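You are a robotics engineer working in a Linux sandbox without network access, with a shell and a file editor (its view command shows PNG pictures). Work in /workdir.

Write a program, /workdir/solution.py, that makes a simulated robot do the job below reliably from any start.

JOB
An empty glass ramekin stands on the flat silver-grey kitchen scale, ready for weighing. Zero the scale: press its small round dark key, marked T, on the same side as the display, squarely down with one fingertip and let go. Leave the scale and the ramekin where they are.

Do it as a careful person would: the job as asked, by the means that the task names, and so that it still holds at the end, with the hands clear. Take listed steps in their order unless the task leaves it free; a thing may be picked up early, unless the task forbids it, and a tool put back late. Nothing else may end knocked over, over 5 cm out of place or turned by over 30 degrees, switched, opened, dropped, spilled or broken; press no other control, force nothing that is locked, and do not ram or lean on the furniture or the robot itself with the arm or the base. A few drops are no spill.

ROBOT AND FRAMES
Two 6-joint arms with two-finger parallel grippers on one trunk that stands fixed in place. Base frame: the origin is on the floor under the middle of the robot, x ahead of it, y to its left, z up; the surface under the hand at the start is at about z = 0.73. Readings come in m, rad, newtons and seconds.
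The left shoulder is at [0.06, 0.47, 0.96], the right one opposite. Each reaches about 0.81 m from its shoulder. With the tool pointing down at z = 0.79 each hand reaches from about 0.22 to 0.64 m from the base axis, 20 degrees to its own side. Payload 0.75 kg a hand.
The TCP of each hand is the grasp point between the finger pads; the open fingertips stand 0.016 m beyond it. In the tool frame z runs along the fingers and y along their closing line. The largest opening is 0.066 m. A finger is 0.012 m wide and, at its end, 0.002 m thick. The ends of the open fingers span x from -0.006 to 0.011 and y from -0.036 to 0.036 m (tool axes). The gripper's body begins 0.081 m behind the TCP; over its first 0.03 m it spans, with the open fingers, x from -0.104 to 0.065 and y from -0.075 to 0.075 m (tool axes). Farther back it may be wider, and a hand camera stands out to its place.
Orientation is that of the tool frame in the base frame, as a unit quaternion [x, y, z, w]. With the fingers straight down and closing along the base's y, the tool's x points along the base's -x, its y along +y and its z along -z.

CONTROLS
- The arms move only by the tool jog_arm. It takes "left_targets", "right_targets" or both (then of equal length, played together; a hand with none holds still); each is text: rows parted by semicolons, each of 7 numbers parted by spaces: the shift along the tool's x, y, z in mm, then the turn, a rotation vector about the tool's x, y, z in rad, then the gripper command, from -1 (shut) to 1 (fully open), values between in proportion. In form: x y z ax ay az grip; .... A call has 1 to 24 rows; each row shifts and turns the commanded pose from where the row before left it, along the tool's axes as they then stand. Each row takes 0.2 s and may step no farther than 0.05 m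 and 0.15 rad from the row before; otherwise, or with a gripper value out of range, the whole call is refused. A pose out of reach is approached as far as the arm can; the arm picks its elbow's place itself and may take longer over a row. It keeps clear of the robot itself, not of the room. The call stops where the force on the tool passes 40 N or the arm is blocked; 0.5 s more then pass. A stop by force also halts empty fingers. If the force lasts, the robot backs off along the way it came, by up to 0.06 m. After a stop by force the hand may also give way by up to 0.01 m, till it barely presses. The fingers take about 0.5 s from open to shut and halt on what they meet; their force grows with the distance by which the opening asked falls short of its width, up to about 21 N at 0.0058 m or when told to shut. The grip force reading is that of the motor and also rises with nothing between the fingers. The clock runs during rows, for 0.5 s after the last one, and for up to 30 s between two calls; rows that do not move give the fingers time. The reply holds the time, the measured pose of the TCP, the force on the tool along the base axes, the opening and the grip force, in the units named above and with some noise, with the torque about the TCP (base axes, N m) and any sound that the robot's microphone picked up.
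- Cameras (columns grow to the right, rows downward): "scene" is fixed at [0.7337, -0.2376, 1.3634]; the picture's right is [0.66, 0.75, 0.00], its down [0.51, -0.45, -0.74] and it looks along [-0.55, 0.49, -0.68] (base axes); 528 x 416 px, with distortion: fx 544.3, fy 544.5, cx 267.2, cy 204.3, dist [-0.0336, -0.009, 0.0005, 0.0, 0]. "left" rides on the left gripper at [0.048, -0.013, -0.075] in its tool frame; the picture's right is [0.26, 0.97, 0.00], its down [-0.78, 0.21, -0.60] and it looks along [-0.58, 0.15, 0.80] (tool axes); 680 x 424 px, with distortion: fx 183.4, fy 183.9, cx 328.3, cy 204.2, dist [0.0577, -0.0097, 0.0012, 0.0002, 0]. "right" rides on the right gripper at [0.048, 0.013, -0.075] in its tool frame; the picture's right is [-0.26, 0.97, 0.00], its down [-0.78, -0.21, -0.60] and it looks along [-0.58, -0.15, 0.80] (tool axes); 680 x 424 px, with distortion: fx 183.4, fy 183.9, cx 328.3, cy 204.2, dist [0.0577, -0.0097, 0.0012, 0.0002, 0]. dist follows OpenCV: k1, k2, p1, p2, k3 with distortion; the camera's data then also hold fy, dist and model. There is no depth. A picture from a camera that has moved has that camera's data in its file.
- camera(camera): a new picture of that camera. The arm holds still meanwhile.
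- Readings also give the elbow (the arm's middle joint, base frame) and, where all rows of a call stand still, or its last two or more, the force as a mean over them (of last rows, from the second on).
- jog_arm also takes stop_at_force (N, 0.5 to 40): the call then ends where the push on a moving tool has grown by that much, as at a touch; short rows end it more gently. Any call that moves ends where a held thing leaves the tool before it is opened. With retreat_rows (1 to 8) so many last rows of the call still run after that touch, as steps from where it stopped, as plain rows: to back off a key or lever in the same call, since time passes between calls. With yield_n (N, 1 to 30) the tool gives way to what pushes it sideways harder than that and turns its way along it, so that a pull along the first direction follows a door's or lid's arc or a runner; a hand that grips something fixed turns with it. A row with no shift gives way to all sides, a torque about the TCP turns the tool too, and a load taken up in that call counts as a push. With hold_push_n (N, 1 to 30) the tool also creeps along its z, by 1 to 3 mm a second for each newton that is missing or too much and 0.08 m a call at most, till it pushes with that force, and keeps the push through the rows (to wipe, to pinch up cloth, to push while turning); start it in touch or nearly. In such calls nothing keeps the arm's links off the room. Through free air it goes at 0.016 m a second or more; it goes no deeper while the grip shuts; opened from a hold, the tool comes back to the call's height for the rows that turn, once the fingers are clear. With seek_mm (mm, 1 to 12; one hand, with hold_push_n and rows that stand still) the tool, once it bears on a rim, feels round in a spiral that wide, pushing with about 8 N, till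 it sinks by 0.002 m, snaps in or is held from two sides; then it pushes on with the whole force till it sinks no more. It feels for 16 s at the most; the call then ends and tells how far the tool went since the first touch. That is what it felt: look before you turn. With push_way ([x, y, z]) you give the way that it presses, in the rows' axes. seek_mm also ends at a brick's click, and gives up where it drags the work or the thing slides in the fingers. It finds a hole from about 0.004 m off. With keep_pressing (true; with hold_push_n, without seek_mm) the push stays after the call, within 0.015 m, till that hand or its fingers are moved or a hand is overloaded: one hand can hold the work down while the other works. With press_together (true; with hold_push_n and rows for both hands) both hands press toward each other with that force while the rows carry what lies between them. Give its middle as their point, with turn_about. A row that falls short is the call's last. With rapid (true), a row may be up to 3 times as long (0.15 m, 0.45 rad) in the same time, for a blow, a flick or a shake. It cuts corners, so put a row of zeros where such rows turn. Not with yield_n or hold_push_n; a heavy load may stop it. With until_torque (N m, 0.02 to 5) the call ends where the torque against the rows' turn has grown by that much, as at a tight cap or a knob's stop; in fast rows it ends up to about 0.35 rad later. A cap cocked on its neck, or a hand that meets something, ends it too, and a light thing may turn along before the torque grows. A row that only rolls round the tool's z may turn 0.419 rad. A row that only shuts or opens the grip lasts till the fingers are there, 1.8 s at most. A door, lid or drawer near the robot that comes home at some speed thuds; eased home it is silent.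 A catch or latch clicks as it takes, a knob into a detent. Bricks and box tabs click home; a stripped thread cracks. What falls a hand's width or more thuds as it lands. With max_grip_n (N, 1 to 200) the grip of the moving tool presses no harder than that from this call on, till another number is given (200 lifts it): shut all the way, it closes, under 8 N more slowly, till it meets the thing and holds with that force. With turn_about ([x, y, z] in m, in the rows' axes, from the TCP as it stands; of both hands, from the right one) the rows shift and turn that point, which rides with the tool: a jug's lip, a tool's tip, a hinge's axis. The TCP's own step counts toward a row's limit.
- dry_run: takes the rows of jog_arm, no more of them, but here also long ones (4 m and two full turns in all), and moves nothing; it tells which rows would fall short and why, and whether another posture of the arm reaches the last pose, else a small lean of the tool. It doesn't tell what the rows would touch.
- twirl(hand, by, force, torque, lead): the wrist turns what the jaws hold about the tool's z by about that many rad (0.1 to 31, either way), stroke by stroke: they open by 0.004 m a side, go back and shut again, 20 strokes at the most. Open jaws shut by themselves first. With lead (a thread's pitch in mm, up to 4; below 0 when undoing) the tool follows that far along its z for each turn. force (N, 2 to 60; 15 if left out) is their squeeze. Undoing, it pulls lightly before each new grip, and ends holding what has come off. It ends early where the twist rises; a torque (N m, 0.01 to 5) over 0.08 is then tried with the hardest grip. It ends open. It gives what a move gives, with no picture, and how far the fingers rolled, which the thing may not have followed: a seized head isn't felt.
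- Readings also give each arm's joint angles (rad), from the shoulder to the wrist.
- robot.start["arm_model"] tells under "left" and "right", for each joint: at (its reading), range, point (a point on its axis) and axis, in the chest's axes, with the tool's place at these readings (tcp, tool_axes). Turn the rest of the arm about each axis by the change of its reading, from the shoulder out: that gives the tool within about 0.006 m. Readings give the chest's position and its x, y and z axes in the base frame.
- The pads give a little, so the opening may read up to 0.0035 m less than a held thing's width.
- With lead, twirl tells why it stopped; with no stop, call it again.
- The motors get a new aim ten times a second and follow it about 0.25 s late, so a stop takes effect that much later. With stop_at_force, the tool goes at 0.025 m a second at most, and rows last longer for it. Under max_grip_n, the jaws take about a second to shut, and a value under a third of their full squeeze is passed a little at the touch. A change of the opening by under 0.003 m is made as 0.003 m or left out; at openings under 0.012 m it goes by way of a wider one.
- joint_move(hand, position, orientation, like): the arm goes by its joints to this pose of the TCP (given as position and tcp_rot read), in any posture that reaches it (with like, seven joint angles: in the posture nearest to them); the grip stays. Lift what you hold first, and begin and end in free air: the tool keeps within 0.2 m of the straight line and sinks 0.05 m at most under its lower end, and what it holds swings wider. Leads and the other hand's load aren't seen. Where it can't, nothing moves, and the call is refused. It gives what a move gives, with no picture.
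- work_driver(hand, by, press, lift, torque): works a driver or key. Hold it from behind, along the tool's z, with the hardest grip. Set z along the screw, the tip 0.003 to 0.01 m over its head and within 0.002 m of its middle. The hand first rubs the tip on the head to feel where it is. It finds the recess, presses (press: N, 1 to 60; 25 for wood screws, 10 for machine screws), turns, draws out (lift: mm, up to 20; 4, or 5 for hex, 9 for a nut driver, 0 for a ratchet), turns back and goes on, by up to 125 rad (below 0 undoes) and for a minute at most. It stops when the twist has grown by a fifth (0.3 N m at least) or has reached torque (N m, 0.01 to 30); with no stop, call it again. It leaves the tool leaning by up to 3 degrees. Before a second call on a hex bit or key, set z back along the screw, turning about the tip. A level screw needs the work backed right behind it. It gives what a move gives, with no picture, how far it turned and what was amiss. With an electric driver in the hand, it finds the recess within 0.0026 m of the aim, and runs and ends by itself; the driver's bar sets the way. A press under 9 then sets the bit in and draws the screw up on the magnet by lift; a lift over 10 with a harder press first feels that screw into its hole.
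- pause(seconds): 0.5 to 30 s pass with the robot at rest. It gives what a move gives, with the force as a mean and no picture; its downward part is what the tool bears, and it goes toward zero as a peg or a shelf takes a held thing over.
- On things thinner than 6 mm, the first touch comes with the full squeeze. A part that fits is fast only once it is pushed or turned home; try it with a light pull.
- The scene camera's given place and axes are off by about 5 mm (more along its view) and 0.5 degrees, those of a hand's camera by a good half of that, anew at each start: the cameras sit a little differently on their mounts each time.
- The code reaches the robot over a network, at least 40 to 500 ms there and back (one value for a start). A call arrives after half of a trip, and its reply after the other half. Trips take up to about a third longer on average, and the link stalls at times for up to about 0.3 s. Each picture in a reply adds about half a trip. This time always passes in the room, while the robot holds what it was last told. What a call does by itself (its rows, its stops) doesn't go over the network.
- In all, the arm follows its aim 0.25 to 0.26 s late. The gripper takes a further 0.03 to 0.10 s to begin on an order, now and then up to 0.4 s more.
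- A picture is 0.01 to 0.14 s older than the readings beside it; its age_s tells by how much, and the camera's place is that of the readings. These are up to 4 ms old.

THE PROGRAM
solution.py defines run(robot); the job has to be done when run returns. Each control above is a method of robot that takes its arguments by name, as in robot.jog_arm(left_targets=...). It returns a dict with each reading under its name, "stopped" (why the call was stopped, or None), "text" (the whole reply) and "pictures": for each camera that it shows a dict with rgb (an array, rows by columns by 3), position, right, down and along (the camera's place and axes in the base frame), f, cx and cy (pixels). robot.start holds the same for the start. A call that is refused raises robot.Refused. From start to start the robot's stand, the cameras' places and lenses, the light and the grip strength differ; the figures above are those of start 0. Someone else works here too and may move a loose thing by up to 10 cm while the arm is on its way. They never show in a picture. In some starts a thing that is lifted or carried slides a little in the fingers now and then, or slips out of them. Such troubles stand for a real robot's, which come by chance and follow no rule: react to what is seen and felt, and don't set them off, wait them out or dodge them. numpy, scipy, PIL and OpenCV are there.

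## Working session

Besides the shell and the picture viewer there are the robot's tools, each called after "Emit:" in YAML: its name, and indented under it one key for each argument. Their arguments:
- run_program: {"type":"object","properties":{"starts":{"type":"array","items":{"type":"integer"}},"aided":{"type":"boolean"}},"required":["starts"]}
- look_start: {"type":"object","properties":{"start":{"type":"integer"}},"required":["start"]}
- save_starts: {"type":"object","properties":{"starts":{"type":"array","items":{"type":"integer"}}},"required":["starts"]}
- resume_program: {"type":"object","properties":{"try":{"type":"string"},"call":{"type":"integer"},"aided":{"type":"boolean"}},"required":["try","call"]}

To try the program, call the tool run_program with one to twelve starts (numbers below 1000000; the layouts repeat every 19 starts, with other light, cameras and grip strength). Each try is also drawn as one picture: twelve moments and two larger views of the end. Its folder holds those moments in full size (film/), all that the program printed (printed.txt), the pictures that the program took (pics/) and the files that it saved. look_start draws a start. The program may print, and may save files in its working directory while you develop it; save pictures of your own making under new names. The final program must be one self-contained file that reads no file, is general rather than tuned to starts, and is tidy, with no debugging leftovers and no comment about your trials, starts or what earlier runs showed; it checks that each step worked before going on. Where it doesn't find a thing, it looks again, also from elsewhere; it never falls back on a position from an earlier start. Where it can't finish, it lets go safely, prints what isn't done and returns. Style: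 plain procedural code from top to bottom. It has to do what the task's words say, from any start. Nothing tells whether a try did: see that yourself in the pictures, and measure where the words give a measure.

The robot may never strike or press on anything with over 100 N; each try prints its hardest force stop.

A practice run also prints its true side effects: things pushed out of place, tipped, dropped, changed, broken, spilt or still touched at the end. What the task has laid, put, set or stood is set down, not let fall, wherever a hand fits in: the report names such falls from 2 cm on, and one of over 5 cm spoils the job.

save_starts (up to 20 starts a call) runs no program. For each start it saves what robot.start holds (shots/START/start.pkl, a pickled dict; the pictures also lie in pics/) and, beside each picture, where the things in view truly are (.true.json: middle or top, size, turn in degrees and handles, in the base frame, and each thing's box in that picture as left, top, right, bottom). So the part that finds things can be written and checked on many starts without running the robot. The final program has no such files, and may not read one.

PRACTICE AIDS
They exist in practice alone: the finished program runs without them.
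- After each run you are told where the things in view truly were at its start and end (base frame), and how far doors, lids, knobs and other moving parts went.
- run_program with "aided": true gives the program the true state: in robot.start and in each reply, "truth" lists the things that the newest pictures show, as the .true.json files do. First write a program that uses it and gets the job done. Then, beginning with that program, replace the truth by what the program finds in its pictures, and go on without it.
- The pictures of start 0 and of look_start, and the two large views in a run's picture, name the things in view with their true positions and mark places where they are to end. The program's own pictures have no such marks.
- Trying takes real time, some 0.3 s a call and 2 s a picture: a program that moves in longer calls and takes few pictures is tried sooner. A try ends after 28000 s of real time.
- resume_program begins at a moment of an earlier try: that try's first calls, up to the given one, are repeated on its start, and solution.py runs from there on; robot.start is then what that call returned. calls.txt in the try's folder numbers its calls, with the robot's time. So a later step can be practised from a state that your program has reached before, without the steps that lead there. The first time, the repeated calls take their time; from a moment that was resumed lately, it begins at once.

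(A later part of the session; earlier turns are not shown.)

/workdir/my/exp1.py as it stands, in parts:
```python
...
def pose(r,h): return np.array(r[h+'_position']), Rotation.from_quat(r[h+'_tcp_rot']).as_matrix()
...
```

Emit:
run_program:
  starts: [39,40,42,43,45,48]

```text
start 39: the program ran to its end; ended at 6 s after 8 calls; force stops 0; side effects: none; picture: runs/015_start39/film.png
truly, at the start (base frame, m): kitchen scale tare button middle [0.494, -0.005, 0.749], slid to -0.0 (shut 0.0, open 0.002); glass ramekin middle [0.598, 0.05, 0.767], turned -90.0 degrees; kitchen scale middle [0.58, 0.05, 0.738], turned -90.0 degrees; sponge middle [0.73, -0.29, 0.746]
truly, at the end (base frame, m): kitchen scale tare button middle [0.494, -0.005, 0.749], slid to -0.0 (shut 0.0, open 0.002); glass ramekin middle [0.598, 0.05, 0.767], turned -90.0 degrees; kitchen scale middle [0.58, 0.05, 0.738], turned -90.0 degrees
truly, parts that move: kitchen scale tare button slides from 0 (shut) to 2 (open) mm: -0 at the start, -0 to -0 on the way, -0 at the end
MODE reach0.47
 located [491.6   9.2 759.1]
 located [492.2  11.  761.1]
 located [492.3  11.  761.1]
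 located [492.1  10.5 760.5]
 located [492.   10.4 760.5]
 located [491.9  10.2 760.2]
Not done: no fingertip could be brought over the T key.

start 40: the program ran to its end; ended at 25 s after 18 calls; force stops 0; side effects: none; picture: runs/015_start40/film.png
truly, at the start (base frame, m): kitchen scale tare button middle [0.444, -0.005, 0.749], slid to -0.0 (shut 0.0, open 0.002); glass ramekin middle [0.548, 0.05, 0.767], turned -90.0 degrees; kitchen scale middle [0.53, 0.05, 0.738], turned -90.0 degrees; sponge middle [0.68, -0.29, 0.746]
truly, at the end (base frame, m): kitchen scale tare button middle [0.444, -0.005, 0.749], slid to -0.0 (shut 0.0, open 0.002); glass ramekin middle [0.548, 0.05, 0.767], turned -90.0 degrees; sponge middle [0.68, -0.29, 0.746]; kitchen scale middle [0.53, 0.05, 0.738], turned -90.0 degrees; buttercream tub lid middle [0.7, 0.425, 0.772], turned -150.0 degrees; index card middle [0.68, -0.45, 0.73], turned -86.0 degrees; buttercream tub middle [0.7, 0.425, 0.751], turned -150.0 degrees
truly, parts that move: kitchen scale tare button slides from 0 (shut) to 2 (open) mm: -0 at the start, -0 to 2 on the way, -0 at the end; dial turns from 0 (shut) to 355 (open) degrees: 0 at the start, 0 to 0 on the way, 0 at the end
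MODE reach0.53
 located [445.1  -3.  755.2]
 5.0 l way[ -0.3  -4.7 -88. ] K[444.   -2.9 751.1] rot[0.2 0.6 0.1] lean 10.7 drop 12.4
 6.9 l way[  0.3  -3.9 -88.6] K[444.  -3. 751.] rot[0.2 0.5 0. ] lean 10.7 drop 12.5
 8.8 l way[  0.1  -0.  -49.8] K[444.2  -3.5 750.2] rot[0.7 0.  0.1] lean 10.2 drop 11.7
 10.8 l way[  2.    0.6 -17.4] K[444.9  -2.8 751.3] rot[0.4 0.5 0.1] lean 9.5 drop 11.0
 12.9 l way[  1.8   1.1 -10.7] K[444.8  -2.6 751.1] rot[0.4 0.5 0.1] lean 9.3 drop 10.8
 bottom: 15.5 l way[-0.4  1.1  2.4] K[445.7  -2.6 751. ] rot[-0.1 -0.2  0.3] lean 8.9 drop 10.3
 press moved [  2.9  -0.1 -13.4] Fz 4.4->10.2
 zero? True 183.4
Done: the scale reads 0 g.

start 42: the program ran to its end; ended at 21 s after 18 calls; force stops 0; side effects: none; picture: runs/015_start42/film.png
truly, at the start (base frame, m): kitchen scale tare button middle [0.494, -0.005, 0.749], slid to -0.0 (shut 0.0, open 0.002); glass ramekin middle [0.598, 0.05, 0.767], turned -90.0 degrees; kitchen scale middle [0.58, 0.05, 0.738], turned -90.0 degrees; sponge middle [0.73, -0.29, 0.746]
truly, at the end (base frame, m): kitchen scale tare button middle [0.494, -0.005, 0.749], slid to -0.0 (shut 0.0, open 0.002); glass ramekin middle [0.598, 0.05, 0.767], turned -90.0 degrees; kitchen scale middle [0.58, 0.05, 0.738], turned -90.0 degrees
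truly, parts that move: kitchen scale tare button slides from 0 (shut) to 2 (open) mm: -0 at the start, -0 to 2 on the way, -0 at the end; dial turns from 0 (shut) to 355 (open) degrees: 0 at the start, 0 to 0 on the way, 0 at the end
MODE reach0.53
 located [502.4 -10.8 754.6]
 5.1 r way[-11.5  16.1 -90.6] K[492.   -0.8 752.4] rot[-0.8 -1.9  2.8] lean 22.5 drop 9.1
 6.5 r way[ -0.2   2.5 -93.3] K[492.9  -0.8 752.4] rot[-0.6 -1.7  3. ] lean 23.3 drop 11.9
 8.1 r way[ -1.4   0.1 -48.1] K[491.9   0.5 752.5] rot[-0.8 -1.9  3. ] lean 22.8 drop 11.5
 9.5 r way[  0.8   2.3 -18.5] K[491.7   0.9 752.3] rot[-0.7 -1.7  3.1] lean 22.0 drop 11.2
 11.0 r way[ 0.8  1.3 -9.2] K[491.9   1.1 752.7] rot[-0.9 -2.   3. ] lean 21.7 drop 11.0
 bottom: 12.9 r way[-2.8 -3.   2. ] K[491.2   1.1 753.7] rot[-1.4 -3.3  3. ] lean 22.8 drop 10.2
 press moved [  2.6   3.7 -10.7] Fz 6.1->9.4
 zero? True 183.4
Done: the scale reads 0 g.

start 43: the program ran to its end; ended at 23 s after 18 calls; force stops 0; side effects: none; picture: runs/015_start43/film.png
truly, at the start (base frame, m): kitchen scale tare button middle [0.444, -0.005, 0.749], slid to -0.0 (shut 0.0, open 0.002); glass ramekin middle [0.548, 0.05, 0.767], turned -90.0 degrees; kitchen scale middle [0.53, 0.05, 0.738], turned -90.0 degrees; sponge middle [0.68, -0.29, 0.746]; side plate middle [0.77, 0.19, 0.739], turned -90.0 degrees
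truly, at the end (base frame, m): kitchen scale tare button middle [0.444, -0.005, 0.749], slid to -0.0 (shut 0.0, open 0.002); sponge middle [0.68, -0.29, 0.746]; glass ramekin middle [0.548, 0.05, 0.767], turned -90.0 degrees; kitchen scale middle [0.53, 0.05, 0.738], turned -90.0 degrees; buttercream tub lid middle [0.7, 0.425, 0.772], turned -150.0 degrees; index card middle [0.68, -0.45, 0.73], turned -86.0 degrees; buttercream tub middle [0.7, 0.425, 0.751], turned -150.0 degrees
truly, parts that move: kitchen scale tare button slides from 0 (shut) to 2 (open) mm: -0 at the start, -0 to 2 on the way, -0 at the end; dial turns from 0 (shut) to 355 (open) degrees: 0 at the start, 0 to 0 on the way, 0 at the end
MODE reach0.50
 located [447.  -13.6 755.2]
 6.0 r way[ -3.1  12.5 -93.3] K[442.4  -4.6 751.6] rot[ 0.5 -0.9  0.4] lean 20.8 drop 10.2
 7.4 r way[  0.1   3.2 -95.2] K[442.8  -3.8 751.4] rot[ 0.7 -0.9  0.5] lean 22.0 drop 11.1
 9.0 r way[ -0.4   1.5 -42.9] K[442.8  -2.8 751.8] rot[ 0.6 -0.7  0.6] lean 21.4 drop 11.0
 10.7 r way[  0.2   0.6 -18.2] K[442.7  -2.4 751.9] rot[ 0.6 -0.9  0.5] lean 21.2 drop 10.6
 12.3 r way[ -1.1  -1.2 -13.7] K[442.8  -2.1 751.8] rot[ 0.6 -0.8  0.7] lean 21.7 drop 11.0
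 bottom: 14.3 r way[-1.8 -1.8  2. ] K[441.7  -2.6 753.2] rot[-0.1 -1.6  0.6] lean 22.0 drop 10.2
 press moved [ -0.4   0.  -14.5] Fz 5.0->12.0
 zero? True 183.4
Done: the scale reads 0 g.

start 45: the program ran to its end; ended at 21 s after 18 calls; force stops 0; side effects: none; picture: runs/015_start45/film.png
truly, at the start (base frame, m): kitchen scale tare button middle [0.494, -0.005, 0.749], slid to -0.0 (shut 0.0, open 0.002); glass ramekin middle [0.598, 0.05, 0.767], turned -90.0 degrees; kitchen scale middle [0.58, 0.05, 0.738], turned -90.0 degrees
truly, at the end (base frame, m): kitchen scale tare button middle [0.494, -0.005, 0.749], slid to -0.0 (shut 0.0, open 0.002); glass ramekin middle [0.598, 0.05, 0.767], turned -90.0 degrees; kitchen scale middle [0.58, 0.05, 0.738], turned -90.0 degrees
truly, parts that move: kitchen scale tare button slides from 0 (shut) to 2 (open) mm: -0 at the start, -0 to 2 on the way, -0 at the end; dial turns from 0 (shut) to 355 (open) degrees: 0 at the start, 0 to 0 on the way, 0 at the end
MODE reach0.50
 located [494.4  -4.8 756. ]
 5.2 r way[  2.7  -4.5 -93.2] K[495.4 -10.9 748. ] rot[ 0.3 -0.2 -0.8] lean 31.3 drop 11.0
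 6.6 r way[  0.9  -1.2 -88.4] K[495.  -11.  747.9] rot[ 0.1 -0.6 -0.8] lean 31.4 drop 10.4
 8.1 r way[  2.3  -1.1 -49.8] K[497.5 -11.3 748.2] rot[ 0.3  0.5 -0.9] lean 31.4 drop 11.4
 9.6 r way[  1.5   0.7 -19.6] K[497.7 -12.  748.3] rot[ 0.2  0.8 -0.8] lean 31.4 drop 11.5
 11.1 r way[ -1.7  -0.8 -14.9] K[497.8 -11.9 748.7] rot[ 0.3  0.4 -0.8] lean 32.3 drop 11.4
 bottom: 12.9 r way[-2.1 -1.6  0.8] K[497.6 -12.9 749.3] rot[-0.3 -0.4 -1. ] lean 32.4 drop 10.5
 press moved [  0.2   0.  -15.3] Fz 5.3->14.1
 zero? True 183.4
Done: the scale reads 0 g.

start 48: the program ran to its end; ended at 21 s after 18 calls; force stops 0; side effects: none; picture: runs/015_start48/film.png
truly, at the start (base frame, m): kitchen scale tare button middle [0.494, -0.005, 0.749], slid to -0.0 (shut 0.0, open 0.002); glass ramekin middle [0.598, 0.05, 0.767], turned -90.0 degrees; kitchen scale middle [0.58, 0.05, 0.738], turned -90.0 degrees
truly, at the end (base frame, m): kitchen scale tare button middle [0.494, -0.005, 0.749], slid to -0.0 (shut 0.0, open 0.002); glass ramekin middle [0.598, 0.05, 0.767], turned -90.0 degrees; kitchen scale middle [0.58, 0.05, 0.738], turned -90.0 degrees
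truly, parts that move: kitchen scale tare button slides from 0 (shut) to 2 (open) mm: -0 at the start, -0 to 2 on the way, -0 at the end; dial turns from 0 (shut) to 355 (open) degrees: 0 at the start, 0 to 0 on the way, 0 at the end
MODE reach0.53
 located [496.8  -9.5 750.9]
 5.2 r way[  0.2   5.6 -93.6] K[493.6  -5.9 748.3] rot[ 0.3 -0.5 -0.2] lean 22.6 drop 10.5
 6.5 r way[ -1.4   3.  -92.1] K[492.2  -5.5 748.8] rot[ 0.2 -1.1 -0.3] lean 20.9 drop 10.6
 8.0 r way[ -0.   -0.5 -43.9] K[492.6  -5.2 747.9] rot[ 0.1 -0.6 -0.4] lean 20.2 drop 10.6
 9.4 r way[  0.1  -0.6 -20.7] K[492.8  -4.6 748.8] rot[ 0.2 -0.5 -0.3] lean 20.1 drop 10.6
 10.9 r way[ -0.5  -1.6 -13.7] K[492.8  -4.7 748.8] rot[ 0.1 -0.9 -0.4] lean 20.3 drop 10.3
 bottom: 13.0 r way[-0.4 -0.6  2. ] K[492.2  -5.1 749.8] rot[-0.4 -1.3 -0.3] lean 20.0 drop 9.7
 press moved [ -0.7  -1.3 -14.7] Fz 5.3->14.5
 zero? True 183.4
Done: the scale reads 0 g.
```

```bash
cd /workdir && cp my/prog.py solution.py && python -m pyflakes solution.py 2>&1 | head; awk 'length>116' solution.py; sed -n '1,48p' solution.py; echo ...; sed -n '/^def fit_scale/,/^# -.* finding the fingertips/p' solution.py; echo ...; sed -n '/^# -.* moving an arm/,$p' solution.py
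```

```text
python3.13: No module named pyflakes
"""Zero the kitchen scale: press its T key with one fingertip, then check that the display reads 0 g.

The gripper stays open: one finger presses the key while the other hangs free beside the scale.
The arm's readings are only roughly true, so the fingertip is steered by the hand camera, which
sees the fingertips and the key in the same picture.
"""
import cv2
import numpy as np
from scipy.optimize import least_squares
from scipy.spatial.transform import Rotation

UP = np.array([0.0, 0.0, 1.0])
SIDES = {"left": 1, "right": -1}

# The scale, in its own frame: origin on the middle of the key's top, x from the front edge
# to the back, y from the key to the display, z up. Rectangles are (x from, x to, y from, y to).
KEY_RADIUS = 0.009
KEY_RISE = 0.003                        # over the plate
KEY_TRAVEL = 0.002
DISPLAY = (-0.012, 0.012, 0.025, 0.085)
PLATE = (-0.024, 0.196, -0.030, 0.140)
PLATE_EDGE_DROP = 0.0025                # its rounded edge lies this much lower
TABLE_HEIGHT = 0.73
KEY_HEIGHT = TABLE_HEIGHT + 0.02

# The arm.
TIP = np.array([0.0036, 0.034, 0.016])  # end of the open finger on the tool's +y side
TOOL_LENGTH = 0.2                       # from the wrist to the TCP
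EASY_REACH = 0.565                      # from the shoulder to the wrist
EXTRA_REACH = 0.027                     # possible too, but joint friction reads ever more like a force

# The press. A stance is the pressing finger (its side on the tool's y) and the bearing of the free
# finger from the key; in each, the free finger is off the plate and the camera sees the display.
STANCES = [(-1, bearing) for bearing in range(130, 166, 5)] + [(1, bearing) for bearing in range(245, 266, 5)]
FREE_FINGER_DROP = 0.011                # how far the free fingertip may hang below the pressing one
HOVER = 0.09                            # fingertip over the key while travelling: clears the ramekin
CLEAR = 0.06                            # the least height at which it may set off
LAST_LOOK = 0.012                       # its height at the last picture before the press
AIM_TOLERANCE = 0.0025
OVERTRAVELS = (0.009, 0.012, 0.015)     # press by press; the soft arm turns them into some newtons
BLOCKED_FORCE = 14.0                    # upward force that friction alone doesn't explain


# ---------------------------------------------------------------- geometry and pictures

def unit(vectors):
    return vectors / np.linalg.norm(vectors, axis=-1, keepdims=True)

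...
def fit_scale(pic, maps, place, axes):
    """Refine a pose of the scale on the picture's edges. Returns a score (3 if all outlines fit) and the pose."""
    least_heights, trust = np.array([10.0, 0.012, 0.05]), np.array([1.0, 1.0, 0.5])
    for reach in (0.008, 0.005, 0.003, 0.002, 0.002):
        outlines = scale_outlines(axes.T @ (pic["position"] - place))
        matches = [match_outline(pic, image, place + points @ axes.T, outward @ axes.T, reach)
                   for image, (points, outward) in zip(maps, outlines)]
        targets, normals, heights = (np.concatenate(column) for column in zip(*matches))
        points = np.vstack([points for points, _ in outlines])
        parts = np.repeat([0, 1, 2], [len(points) for points, _ in outlines])
        seen = heights > least_heights[parts]

        def misses(change):
            new_place, new_axes = place + change[:3], turned(change[3:]) @ axes
            edges = ((project(pic, new_place + points @ new_axes.T) - targets) * normals).sum(1) * seen
            return np.concatenate([edges, new_axes[:2, 2] / 0.05, [(new_place[2] - KEY_HEIGHT) / 0.01]])

        for _ in range(5):
            miss = misses(np.zeros(6))
            slope = np.column_stack([(misses(1e-5 * step) - miss) / 1e-5 for step in np.eye(6)])
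            weights = np.append(trust[parts] / (1 + (miss[:-3] / (400 * reach)) ** 2), np.ones(3))
            change = -np.linalg.solve(slope.T @ (weights[:, None] * slope) + np.eye(6), slope.T @ (weights * miss))
            place, axes = place + change[:3], turned(change[3:]) @ axes
    fitting = seen & (np.abs(misses(np.zeros(6))[:-3]) < 1.2)
    key, display, plate = (fitting[parts == part].mean() for part in range(3))
    return (key + display + plate if key > 0.4 and display > 0.2 else 0), (place, axes)


def find_scale(pic, expected=None):
    """The scale's pose (key's place, axes) as this picture gives it, or None.

    Where the scale is expected, less of it needs to show: from near by, the fingers hide a part.
    """
    maps = channels(pic)
    score, scale = 0, None
    if expected:
        score, scale = fit_scale(pic, maps, *expected)
        score += 0.3
    if score < 2.5:
        fits = [fit_scale(pic, maps, *guess) for guess in scale_guesses(pic, maps)]
        score, scale = max(fits + [(score, scale)], key=lambda fit: fit[0])
    return scale if score > 1.95 else None


def shows_zero(pic, scale):
    """Whether the display reads "0 g"."""
    place, axes = scale
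    cell, spare = 0.0005, 3
    x0, x1, y0, y1 = DISPLAY
    window = grid(np.arange(x1, x0, -cell), np.arange(y1, y0, -cell), -KEY_RISE)
    grey = sample(pic["rgb"].astype(np.float32).mean(-1), project(pic, place + window @ axes.T))
    if np.isnan(grey).any():
        return False
    ink = 1 - grey / np.maximum(cv2.morphologyEx(grey, cv2.MORPH_CLOSE, np.ones((15, 15))), 1)
    text = np.zeros_like(ink)
    cv2.ellipse(text, (40, 21), (8, 12), 0, 0, 360, 1, 4)
    cv2.ellipse(text, (76, 23), (8, 9), 0, 0, 360, 1, 4)
    cv2.polylines(text, [np.array([(85, 13), (85, 35), (82, 40), (74, 41), (69, 37)])], False, 1, 4)
    text = cv2.GaussianBlur(text, (0, 0), 1.5)[spare:-spare, spare:-spare]
    return cv2.matchTemplate(ink, text, cv2.TM_CCOEFF_NORMED).max() > 0.75


# ---------------------------------------------------------------- finding the fingertips
...
# ---------------------------------------------------------------- moving an arm

def read_pose(reading, hand):
    return np.array(reading[hand + "_position"]), Rotation.from_quat(reading[hand + "_tcp_rot"]).as_matrix()


def describe_arm(start, hand):
    """What the program keeps track of for one arm. "aim" is the commanded pose, "pose" the read one."""
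    shoulder = start["chest position"] + np.array(start["arm_model"][hand]["point"][1]) @ start["chest axes"]
    pose = read_pose(start, hand)
    return {"hand": hand, "shoulder": shoulder, "reach": EASY_REACH, "aim": pose, "pose": pose, "push": 0.0,
            "finger": -1, "finger_shifts": [], "levelling": np.eye(3)}


def tip_of(arm):
    """The pressing fingertip in the tool frame."""
    return TIP * [1, arm["finger"], 1]


def tip_place(arm, pose):
    return pose[0] + pose[1] @ tip_of(arm)


def follow(robot, arm, poses):
    """Command the hand through poses, fingers open. Returns whether it went all the way.

    Friction can stop a stretched arm, so an arm that was stopped stretches less from then on.
    """
    rows = []
    for (position, axes), (next_position, next_axes) in zip([arm["aim"]] + poses, poses):
        row = [*(1000 * axes.T @ (next_position - position)), *turn_between(axes, next_axes), 1]
        rows.append(" ".join(f"{value:.6f}" for value in row))
    try:
        reply = robot.jog_arm(**{arm["hand"] + "_targets": "; ".join(rows)})
    except robot.Refused:
        return False
    arm["pose"], arm["push"] = read_pose(reply, arm["hand"]), reply[arm["hand"] + "_force"][2]
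    if reply["stopped"]:
        arm["aim"], arm["reach"] = arm["pose"], arm["reach"] - 0.01
        return False
    arm["aim"] = poses[-1]
    return True


def travel(robot, arm, goal):
    """Go straight to a pose. Returns whether the hand got there."""
    position, axes = arm["aim"]
    shift, turn = goal[0] - position, turn_between(axes, goal[1])
    count = int(np.clip(np.ceil(max(np.linalg.norm(shift) / 0.03, np.linalg.norm(turn) / 0.12)), 2, 23))
    poses = [(position + share * shift, axes @ turned(share * turn)) for share in np.arange(1, count + 1) / count]
    return follow(robot, arm, poses + poses[-1:]) and np.linalg.norm(arm["pose"][0] - goal[0]) < 0.05


def swing(arm, pose, shift, count, rigid=False):
    """Poses that carry the fingertip through shift by waist, shoulder and wrist alone.

    Sparing the elbow keeps small steps true: near full stretch, its friction would turn a small step
    sideways into a large one up or down. With rigid, the wrist stays as it is, too.
    """
    shoulder, poses = arm["shoulder"], []
    position, axes = pose
    for _ in range(count):
        wrist, tip = position - TOOL_LENGTH * axes[:, 2], tip_place(arm, (position, axes))
        hinge = unit(np.cross(UP, wrist - shoulder))
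        effects = np.column_stack([np.cross(UP, tip - shoulder), np.cross(hinge, wrist - shoulder),
                                   np.cross(hinge, tip - wrist)])
        waist, dip, pitch = np.linalg.solve(effects, shift / count)
        wrist = shoulder + turned(waist * UP) @ turned(dip * hinge) @ (wrist - shoulder)
        axes = turned(waist * UP) @ turned((dip if rigid else pitch) * hinge) @ axes
        position = wrist + TOOL_LENGTH * axes[:, 2]
        poses.append((position, axes))
    return poses


def rise(robot, arm):
    """Lift the fingertip, with the wrist still until it is off what it may touch. Returns whether it is clear."""
    for _ in range(3):
        if tip_place(arm, arm["pose"])[2] > KEY_HEIGHT + CLEAR:
            return True
        poses = swing(arm, arm["aim"], 0.04 * UP, 2, rigid=True)
        rest = KEY_HEIGHT + HOVER + 0.015 - tip_place(arm, poses[-1])[2]
        follow(robot, arm, poses + swing(arm, poses[-1], max(rest, 0.01) * UP, 3))
    return tip_place(arm, arm["pose"])[2] > KEY_HEIGHT + CLEAR


def upright_pose(position):
    return np.array(position), np.diag([-1.0, 1.0, -1.0])


def park(robot, arm):
    """Take the hand up and to its own side, clear of the scale and of the other arm."""
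    goal = upright_pose(arm["shoulder"] + [0.28, -0.13 * SIDES[arm["hand"]], 0.02])
    if np.linalg.norm(arm["aim"][0] - goal[0]) < 0.01:
        return True
    return rise(robot, arm) and travel(robot, arm, goal)


def park_both(robot, arms):
    return all([park(robot, arm) for arm in arms.values()])


# ---------------------------------------------------------------- looking

def picture(robot, camera):
    return robot.camera(camera=camera)["pictures"][camera]


def note_fingers(arm, pic):
    shift = find_fingers(pic, *arm["pose"])
    if shift is not None:
        arm["finger_shifts"].append(shift)


def locate_scale(robot, arms):
    """A rough pose of the scale from any camera; the hands move aside, then look around, if need be."""
    for camera in ("scene", *SIDES):
        scale = find_scale(picture(robot, camera))
        if scale:
            return scale
    if not park_both(robot, arms):
        return None
    scale = find_scale(picture(robot, "scene"))
    if scale:
        return scale
    for hand, arm in arms.items():
        for x, y in ((0.48, 0.2), (0.40, 0.04), (0.54, 0.34), (0.30, 0.12)):
            if not travel(robot, arm, upright_pose([x, y * SIDES[hand], 0.9])):
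                break
            scale = find_scale(picture(robot, hand))
            if scale:
                return scale
        park(robot, arm)
    return None


def sight_key(robot, arm, expected):
    """Measure the way from the fingertip to the key in one picture of the hand camera.

    Returns that way and the scale's pose as the picture gives it, or None. The scale stands level,
    so its apparent tilt is the error of the hand's reading; arm["levelling"] undoes that.
    """
    pic = picture(robot, arm["hand"])
    position, axes = arm["pose"]
    if len(arm["finger_shifts"]) < 3:
        note_fingers(arm, pic)
    scale = find_scale(pic, expected)
    if scale is None or not arm["finger_shifts"]:
        return None
    arm["levelling"] = turned(np.cross(scale[1][:, 2], UP))
    tip = position + axes @ (tip_of(arm) + np.median(arm["finger_shifts"], axis=0))
    return arm["levelling"] @ (scale[0] - tip), scale


# ---------------------------------------------------------------- the job

def best_stance(arm, key, scale_axes):
    """The most upright way for this arm to touch the key: (cost in degrees, finger, pose), or None."""
    outward = unit((key - arm["shoulder"]) * [1, 1, 0])
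    heading = np.arctan2(scale_axes[1, 0], scale_axes[0, 0])
    leans = np.arange(0, 40, 0.5)
    leanings = turned(np.radians(leans)[:, None] * np.cross(outward, UP))
    options = []
    for finger, bearing in STANCES:
        closing = -finger * turned((heading + np.radians(bearing)) * UP)[:, 0]
        true_axes = leanings @ np.column_stack([np.cross(UP, closing), closing, -UP])
        axes = arm["levelling"].T @ true_axes
        positions = key - axes @ (TIP * [1, finger, 1])
        stretch = np.linalg.norm(positions - TOOL_LENGTH * axes[:, :, 2] - arm["shoulder"], axis=1)
        drop = 2 * finger * TIP[1] * true_axes[:, 2, 1]
        costs = (leans + (np.maximum(stretch - arm["reach"], 0) / 0.0095) ** 2
                 + 0.03 * abs(bearing - (140 if finger < 0 else 250)) + (finger == SIDES[arm["hand"]]))
        for i in np.flatnonzero((stretch < arm["reach"] + EXTRA_REACH) & (drop < FREE_FINGER_DROP)):
            options.append((costs[i], finger, (positions[i], axes[i])))
    return min(options, key=lambda option: option[0], default=None)


def hover_over_key(robot, arms, hand, key, scale_axes):
    """Bring a fingertip over the key, with the given hand unless the other one stands much more upright.

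    Returns the hand, or None if the key is out of reach or the way is blocked.
    """
    stances = {name: best_stance(arm, key, scale_axes) for name, arm in arms.items()}
    costs = {name: stance[0] + 5 * (name != hand) for name, stance in stances.items() if stance}
    if not costs:
        return None
    hand = min(costs, key=costs.get)
    arm = arms[hand]
    if not (all(park(robot, other) for other in arms.values() if other is not arm) and rise(robot, arm)):
        return None
    _, arm["finger"], touching = stances[hand]
    return hand if travel(robot, arm, swing(arm, touching, HOVER * UP, 6)[-1]) else None


def line_up(robot, arms, hand, scale):
    """Steer a fingertip to just over the key. Returns its arm and the way that is left, or None."""
    hand = hover_over_key(robot, arms, hand, np.append(scale[0][:2], KEY_HEIGHT), scale[1])
    levelled = set()
    for _ in range(16):
        if hand is None:
            return None
        arm = arms[hand]
        sight = sight_key(robot, arm, scale)
        if sight is None:
            return None
        way, scale = sight
        aside, gap = np.linalg.norm(way[:2]), -way[2]
        if hand not in levelled or aside > 0.015:
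            levelled.add(hand)
            hand = hover_over_key(robot, arms, hand, tip_place(arm, arm["pose"]) + way, scale[1])
        elif aside < AIM_TOLERANCE and gap < LAST_LOOK + 0.004:
            return arm, way
        else:
            next_gap = max(0.45 * gap, min(gap, LAST_LOOK))
            moved = follow(robot, arm, swing(arm, arm["aim"], way + next_gap * UP, 4))
            if not moved or arm["push"] > BLOCKED_FORCE:
                return None
    return None


def press_key(robot, arm, way, overtravel):
    """Push straight down on the key. Past the touch the wrist holds still, so as not to drag."""
    poses = swing(arm, arm["aim"], way - KEY_TRAVEL * UP, 4)
    follow(robot, arm, poses + swing(arm, poses[-1], -overtravel * UP, 2, rigid=True))


def display_is_zero(robot, arm):
    """Give the scale time to settle and read it, from several places in case of glare."""
    for lift in (0.0, 0.04, 0.04):
        if lift:
            follow(robot, arm, swing(arm, arm["aim"], lift * UP, 3))
        arm["pose"] = read_pose(robot.pause(seconds=2.0), arm["hand"])
        for camera in (arm["hand"], "scene"):
            pic = picture(robot, camera)
            scale = find_scale(pic)
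            if scale and shows_zero(pic, scale):
                return True
    return False


def zero_scale(robot, arms):
    """Returns None once the scale reads zero, else what went wrong."""
    hand, presses, problem = "left", 0, None
    for _ in range(6):
        scale = locate_scale(robot, arms)
        if scale is None:
            problem = "the scale was not found"
            continue
        lined_up = line_up(robot, arms, hand, scale)
        if lined_up is None:
            problem = "no fingertip could be brought over the T key"
            park_both(robot, arms)
            continue
        arm, way = lined_up
        press_key(robot, arm, way, OVERTRAVELS[presses])
        hand, presses = arm["hand"], presses + 1
        if not rise(robot, arm):
            return "the finger could not be lifted clear of the T key"
        if display_is_zero(robot, arm):
            return None
        problem = "the T key was pressed, but the display was not seen to read 0 g"
        if presses == len(OVERTRAVELS):
            break
    return problem


def run(robot):
    arms = {hand: describe_arm(robot.start, hand) for hand in SIDES}
    for hand, arm in arms.items():
        note_fingers(arm, robot.start["pictures"][hand])
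    problem = zero_scale(robot, arms)
    if not park_both(robot, arms):
        problem = problem or "the scale reads 0 g, but a hand did not get back to its rest"
    print(f"Not done: {problem}." if problem else "Done: the scale reads 0 g.")
```

```bash
cd /workdir && python - <<'E'
s=open('my/prog.py').read()
def rep(a,b):
    global s
    assert s.count(a)==1,(s.count(a),a)
    s=s.replace(a,b)
rep('''    """Whether the display reads "0 g"."""
''','''    """Whether the display, seen as if from straight above, matches a drawn "0 g"."""
''')
rep('''    """The most upright way for this arm to touch the key: (cost in degrees, finger, pose), or None."""
''','''    """The most upright way for this arm to touch the key: (cost in degrees, finger, pose), or None.

    Stretch, an odd bearing and pressing with the finger that is farther from the camera add to the cost.
    """
''')
rep('''    """Refine a pose of the scale on the picture's edges. Returns a score (3 if all outlines fit) and the pose."""
''','''    """Refine a pose of the scale on the picture's edges. Returns a score (3 at best) and the pose."""
''')
open('my/prog.py','w').write(s)
E
cp my/prog.py solution.py && python -c "import solution" && grep -n -i -E "open\(|pickle|truth|debug|trial|start [0-9]" solution.py; wc -l solution.py
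```

```text
563 solution.py
```

Emit:
run_program:
  starts: [1001,2002,3003,4004,5005,6006,7007,8008,9009,10010,11011,12012]

```text
start 1001: the program ran to its end; ended at 27 s after 17 calls; force stops 0; side effects: none; picture: runs/016_start1001/film.png
truly, at the start (base frame, m): kitchen scale tare button middle [0.444, -0.005, 0.749], slid to -0.0 (shut 0.0, open 0.002); glass ramekin middle [0.548, 0.05, 0.767], turned -90.0 degrees; kitchen scale middle [0.53, 0.05, 0.738], turned -90.0 degrees; sponge middle [0.68, -0.29, 0.746]; side plate middle [0.77, 0.19, 0.739], turned -90.0 degrees
truly, at the end (base frame, m): kitchen scale tare button middle [0.444, -0.005, 0.749], slid to -0.0 (shut 0.0, open 0.002); glass ramekin middle [0.548, 0.05, 0.767], turned -90.0 degrees; sponge middle [0.68, -0.29, 0.746]; kitchen scale middle [0.53, 0.05, 0.738], turned -90.0 degrees; buttercream tub lid middle [0.7, 0.425, 0.772], turned -150.0 degrees; buttercream tub middle [0.7, 0.425, 0.751], turned -150.0 degrees; index card middle [0.68, -0.45, 0.73], turned -86.0 degrees
truly, parts that move: kitchen scale tare button slides from 0 (shut) to 2 (open) mm: -0 at the start, -0 to 2 on the way, -0 at the end; dial turns from 0 (shut) to 355 (open) degrees: 0 at the start, 0 to 0 on the way, 0 at the end
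Done: the scale reads 0 g.

start 2002: the program ran to its end; ended at 24 s after 17 calls; force stops 0; side effects: none; picture: runs/016_start2002/film.png
truly, at the start (base frame, m): kitchen scale tare button middle [0.494, -0.005, 0.749], slid to -0.0 (shut 0.0, open 0.002); glass ramekin middle [0.598, 0.05, 0.767], turned -90.0 degrees; kitchen scale middle [0.58, 0.05, 0.738], turned -90.0 degrees
truly, at the end (base frame, m): kitchen scale tare button middle [0.494, -0.005, 0.749], slid to -0.0 (shut 0.0, open 0.002); glass ramekin middle [0.598, 0.05, 0.767], turned -90.0 degrees; kitchen scale middle [0.58, 0.05, 0.738], turned -90.0 degrees
truly, parts that move: kitchen scale tare button slides from 0 (shut) to 2 (open) mm: -0 at the start, -0 to 2 on the way, -0 at the end; dial turns from 0 (shut) to 355 (open) degrees: 0 at the start, 0 to 0 on the way, 0 at the end
Done: the scale reads 0 g.

start 3003: the program ran to its end; ended at 23 s after 17 calls; force stops 0; side effects: none; picture: runs/016_start3003/film.png
truly, at the start (base frame, m): kitchen scale tare button middle [0.494, -0.005, 0.749], slid to -0.0 (shut 0.0, open 0.002); glass ramekin middle [0.598, 0.05, 0.767], turned -90.0 degrees; kitchen scale middle [0.58, 0.05, 0.738], turned -90.0 degrees; sponge middle [0.73, -0.29, 0.746]
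truly, at the end (base frame, m): kitchen scale tare button middle [0.494, -0.005, 0.749], slid to -0.0 (shut 0.0, open 0.002); glass ramekin middle [0.598, 0.05, 0.767], turned -90.0 degrees; kitchen scale middle [0.58, 0.05, 0.738], turned -90.0 degrees
truly, parts that move: kitchen scale tare button slides from 0 (shut) to 2 (open) mm: -0 at the start, -0 to 2 on the way, -0 at the end; dial turns from 0 (shut) to 355 (open) degrees: 0 at the start, 0 to 0 on the way, 0 at the end
Done: the scale reads 0 g.

start 4004: the program ran to its end; ended at 21 s after 17 calls; force stops 0; side effects: none; picture: runs/016_start4004/film.png
truly, at the start (base frame, m): kitchen scale tare button middle [0.494, -0.005, 0.749], slid to -0.0 (shut 0.0, open 0.002); glass ramekin middle [0.598, 0.05, 0.767], turned -90.0 degrees; kitchen scale middle [0.58, 0.05, 0.738], turned -90.0 degrees
truly, at the end (base frame, m): kitchen scale tare button middle [0.494, -0.005, 0.749], slid to -0.0 (shut 0.0, open 0.002); glass ramekin middle [0.598, 0.05, 0.767], turned -90.0 degrees; kitchen scale middle [0.58, 0.05, 0.738], turned -90.0 degrees
truly, parts that move: kitchen scale tare button slides from 0 (shut) to 2 (open) mm: -0 at the start, -0 to 2 on the way, -0 at the end; dial turns from 0 (shut) to 355 (open) degrees: 0 at the start, 0 to 0 on the way, 0 at the end
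Done: the scale reads 0 g.

start 5005: the program ran to its end; ended at 24 s after 19 calls; force stops 0; side effects: none; picture: runs/016_start5005/film.png
truly, at the start (base frame, m): kitchen scale tare button middle [0.444, -0.005, 0.749], slid to -0.0 (shut 0.0, open 0.002); glass ramekin middle [0.548, 0.05, 0.767], turned -90.0 degrees; kitchen scale middle [0.53, 0.05, 0.738], turned -90.0 degrees
truly, at the end (base frame, m): kitchen scale tare button middle [0.444, -0.005, 0.749], slid to -0.0 (shut 0.0, open 0.002); glass ramekin middle [0.548, 0.05, 0.767], turned -90.0 degrees; sponge middle [0.68, -0.29, 0.746]; kitchen scale middle [0.53, 0.05, 0.738], turned -90.0 degrees; buttercream tub lid middle [0.7, 0.425, 0.772], turned -150.0 degrees; buttercream tub middle [0.7, 0.425, 0.751], turned -150.0 degrees; index card middle [0.68, -0.45, 0.73], turned -86.0 degrees
truly, parts that move: kitchen scale tare button slides from 0 (shut) to 2 (open) mm: -0 at the start, -0 to 2 on the way, -0 at the end; dial turns from 0 (shut) to 355 (open) degrees: 0 at the start, 0 to 0 on the way, 0 at the end
Done: the scale reads 0 g.

start 6006: the program ran to its end; ended at 23 s after 17 calls; force stops 0; side effects: none; picture: runs/016_start6006/film.png
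truly, at the start (base frame, m): kitchen scale tare button middle [0.444, -0.005, 0.749], slid to -0.0 (shut 0.0, open 0.002); glass ramekin middle [0.548, 0.05, 0.767], turned -90.0 degrees; kitchen scale middle [0.53, 0.05, 0.738], turned -90.0 degrees; sponge middle [0.68, -0.29, 0.746]
truly, at the end (base frame, m): kitchen scale tare button middle [0.444, -0.005, 0.749], slid to -0.0 (shut 0.0, open 0.002); sponge middle [0.68, -0.29, 0.746]; glass ramekin middle [0.548, 0.05, 0.767], turned -90.0 degrees; kitchen scale middle [0.53, 0.05, 0.738], turned -90.0 degrees; buttercream tub lid middle [0.7, 0.425, 0.772], turned -150.0 degrees; index card middle [0.68, -0.45, 0.73], turned -86.0 degrees; buttercream tub middle [0.7, 0.425, 0.751], turned -150.0 degrees
truly, parts that move: kitchen scale tare button slides from 0 (shut) to 2 (open) mm: -0 at the start, -0 to 2 on the way, -0 at the end; dial turns from 0 (shut) to 355 (open) degrees: 0 at the start, 0 to 0 on the way, 0 at the end
Done: the scale reads 0 g.

start 7007: the program ran to its end; ended at 21 s after 17 calls; force stops 0; side effects: none; picture: runs/016_start7007/film.png
truly, at the start (base frame, m): kitchen scale tare button middle [0.444, -0.005, 0.749], slid to -0.0 (shut 0.0, open 0.002); glass ramekin middle [0.548, 0.05, 0.767], turned -90.0 degrees; kitchen scale middle [0.53, 0.05, 0.738], turned -90.0 degrees; sponge middle [0.68, -0.29, 0.746]
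truly, at the end (base frame, m): kitchen scale tare button middle [0.444, -0.005, 0.749], slid to -0.0 (shut 0.0, open 0.002); glass ramekin middle [0.548, 0.05, 0.767], turned -90.0 degrees; sponge middle [0.68, -0.29, 0.746]; kitchen scale middle [0.53, 0.05, 0.738], turned -90.0 degrees; buttercream tub lid middle [0.7, 0.425, 0.772], turned -150.0 degrees; buttercream tub middle [0.7, 0.425, 0.751], turned -150.0 degrees; index card middle [0.68, -0.45, 0.73], turned -86.0 degrees
truly, parts that move: kitchen scale tare button slides from 0 (shut) to 2 (open) mm: -0 at the start, -0 to 2 on the way, -0 at the end; dial turns from 0 (shut) to 355 (open) degrees: 0 at the start, 0 to 0 on the way, 0 at the end
Done: the scale reads 0 g.

start 8008: the program ran to its end; ended at 23 s after 17 calls; force stops 0; side effects: none; picture: runs/016_start8008/film.png
truly, at the start (base frame, m): kitchen scale tare button middle [0.394, 0.045, 0.749], slid to -0.0 (shut 0.0, open 0.002); glass ramekin middle [0.498, 0.1, 0.767], turned -90.0 degrees; kitchen scale middle [0.48, 0.1, 0.738], turned -90.0 degrees; sponge middle [0.63, -0.24, 0.746]; surface cleaner bottle middle [0.78, -0.24, 0.842], turned 180.0 degrees; index card middle [0.63, -0.4, 0.73], turned -86.0 degrees; surface cleaner bottle trigger middle [0.811, -0.24, 0.91], turned to -0.0 degrees (shut 0.0, open 20.0); side plate middle [0.72, 0.24, 0.739], turned -90.0 degrees; rubber stamp middle [0.75, -0.34, 0.768], turned -90.0 degrees
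truly, at the end (base frame, m): kitchen scale tare button middle [0.394, 0.045, 0.749], slid to -0.0 (shut 0.0, open 0.002); glass ramekin middle [0.498, 0.1, 0.767], turned -90.0 degrees; kitchen scale middle [0.48, 0.1, 0.738], turned -90.0 degrees; sponge middle [0.63, -0.24, 0.746]; index card middle [0.63, -0.4, 0.73], turned -86.0 degrees; buttercream tub lid middle [0.65, 0.475, 0.772], turned -150.0 degrees; buttercream tub middle [0.65, 0.475, 0.751], turned -150.0 degrees
truly, parts that move: kitchen scale tare button slides from 0 (shut) to 2 (open) mm: -0 at the start, -0 to 2 on the way, -0 at the end; surface cleaner bottle trigger turns from 0 (shut) to 20 (open) degrees: -0 at the start, -0 to -0 on the way, -0 at the end; dial turns from 0 (shut) to 355 (open) degrees: 0 at the start, 0 to 0 on the way, 0 at the end
Done: the scale reads 0 g.

start 9009: the program ran to its end; ended at 20 s after 17 calls; force stops 0; side effects: none; picture: runs/016_start9009/film.png
truly, at the start (base frame, m): kitchen scale tare button middle [0.394, 0.045, 0.749], slid to -0.0 (shut 0.0, open 0.002); glass ramekin middle [0.498, 0.1, 0.767], turned -90.0 degrees; kitchen scale middle [0.48, 0.1, 0.738], turned -90.0 degrees; sponge middle [0.63, -0.24, 0.746]; buttercream tub lid middle [0.65, 0.475, 0.772], turned -150.0 degrees; side plate middle [0.72, 0.24, 0.739], turned -90.0 degrees; buttercream tub middle [0.65, 0.475, 0.751], turned -150.0 degrees
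truly, at the end (base frame, m): kitchen scale tare button middle [0.394, 0.045, 0.749], slid to -0.0 (shut 0.0, open 0.002); glass ramekin middle [0.498, 0.1, 0.767], turned -90.0 degrees; kitchen scale middle [0.48, 0.1, 0.738], turned -90.0 degrees; index card middle [0.63, -0.4, 0.73], turned -86.0 degrees; sponge middle [0.63, -0.24, 0.746]; buttercream tub lid middle [0.65, 0.475, 0.772], turned -150.0 degrees; buttercream tub middle [0.65, 0.475, 0.751], turned -150.0 degrees
truly, parts that move: kitchen scale tare button slides from 0 (shut) to 2 (open) mm: -0 at the start, -0 to 2 on the way, -0 at the end; dial turns from 0 (shut) to 355 (open) degrees: 0 at the start, 0 to 0 on the way, 0 at the end
Done: the scale reads 0 g.

start 10010: the program ran to its end; ended at 20 s after 17 calls; force stops 0; side effects: none; picture: runs/016_start10010/film.png
truly, at the start (base frame, m): kitchen scale tare button middle [0.494, -0.005, 0.749], slid to -0.0 (shut 0.0, open 0.002); glass ramekin middle [0.598, 0.05, 0.767], turned -90.0 degrees; kitchen scale middle [0.58, 0.05, 0.738], turned -90.0 degrees; sponge middle [0.73, -0.29, 0.746]
truly, at the end (base frame, m): kitchen scale tare button middle [0.494, -0.005, 0.749], slid to -0.0 (shut 0.0, open 0.002); glass ramekin middle [0.598, 0.05, 0.767], turned -90.0 degrees; kitchen scale middle [0.58, 0.05, 0.738], turned -90.0 degrees
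truly, parts that move: kitchen scale tare button slides from 0 (shut) to 2 (open) mm: -0 at the start, -0 to 2 on the way, -0 at the end; dial turns from 0 (shut) to 355 (open) degrees: 0 at the start, 0 to 0 on the way, 0 at the end
Done: the scale reads 0 g.

start 11011: the program ran to its end; ended at 20 s after 17 calls; force stops 0; side effects: none; picture: runs/016_start11011/film.png
truly, at the start (base frame, m): kitchen scale tare button middle [0.494, -0.005, 0.749], slid to -0.0 (shut 0.0, open 0.002); glass ramekin middle [0.598, 0.05, 0.767], turned -90.0 degrees; kitchen scale middle [0.58, 0.05, 0.738], turned -90.0 degrees; sponge middle [0.73, -0.29, 0.746]
truly, at the end (base frame, m): kitchen scale tare button middle [0.494, -0.005, 0.749], slid to -0.0 (shut 0.0, open 0.002); glass ramekin middle [0.598, 0.05, 0.767], turned -90.0 degrees; kitchen scale middle [0.58, 0.05, 0.738], turned -90.0 degrees
truly, parts that move: kitchen scale tare button slides from 0 (shut) to 2 (open) mm: -0 at the start, -0 to 2 on the way, -0 at the end; dial turns from 0 (shut) to 355 (open) degrees: 0 at the start, 0 to 0 on the way, 0 at the end
Done: the scale reads 0 g.

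start 12012: the program ran to its end; ended at 24 s after 17 calls; force stops 0; side effects: none; picture: runs/016_start12012/film.png
truly, at the start (base frame, m): kitchen scale tare button middle [0.494, -0.005, 0.749], slid to -0.0 (shut 0.0, open 0.002); glass ramekin middle [0.598, 0.05, 0.767], turned -90.0 degrees; kitchen scale middle [0.58, 0.05, 0.738], turned -90.0 degrees
truly, at the end (base frame, m): kitchen scale tare button middle [0.494, -0.005, 0.749], slid to -0.0 (shut 0.0, open 0.002); glass ramekin middle [0.598, 0.05, 0.767], turned -90.0 degrees; kitchen scale middle [0.58, 0.05, 0.738], turned -90.0 degrees
truly, parts that move: kitchen scale tare button slides from 0 (shut) to 2 (open) mm: -0 at the start, -0 to 2 on the way, -0 at the end; dial turns from 0 (shut) to 355 (open) degrees: 0 at the start, 0 to 0 on the way, 0 at the end
Done: the scale reads 0 g.
```

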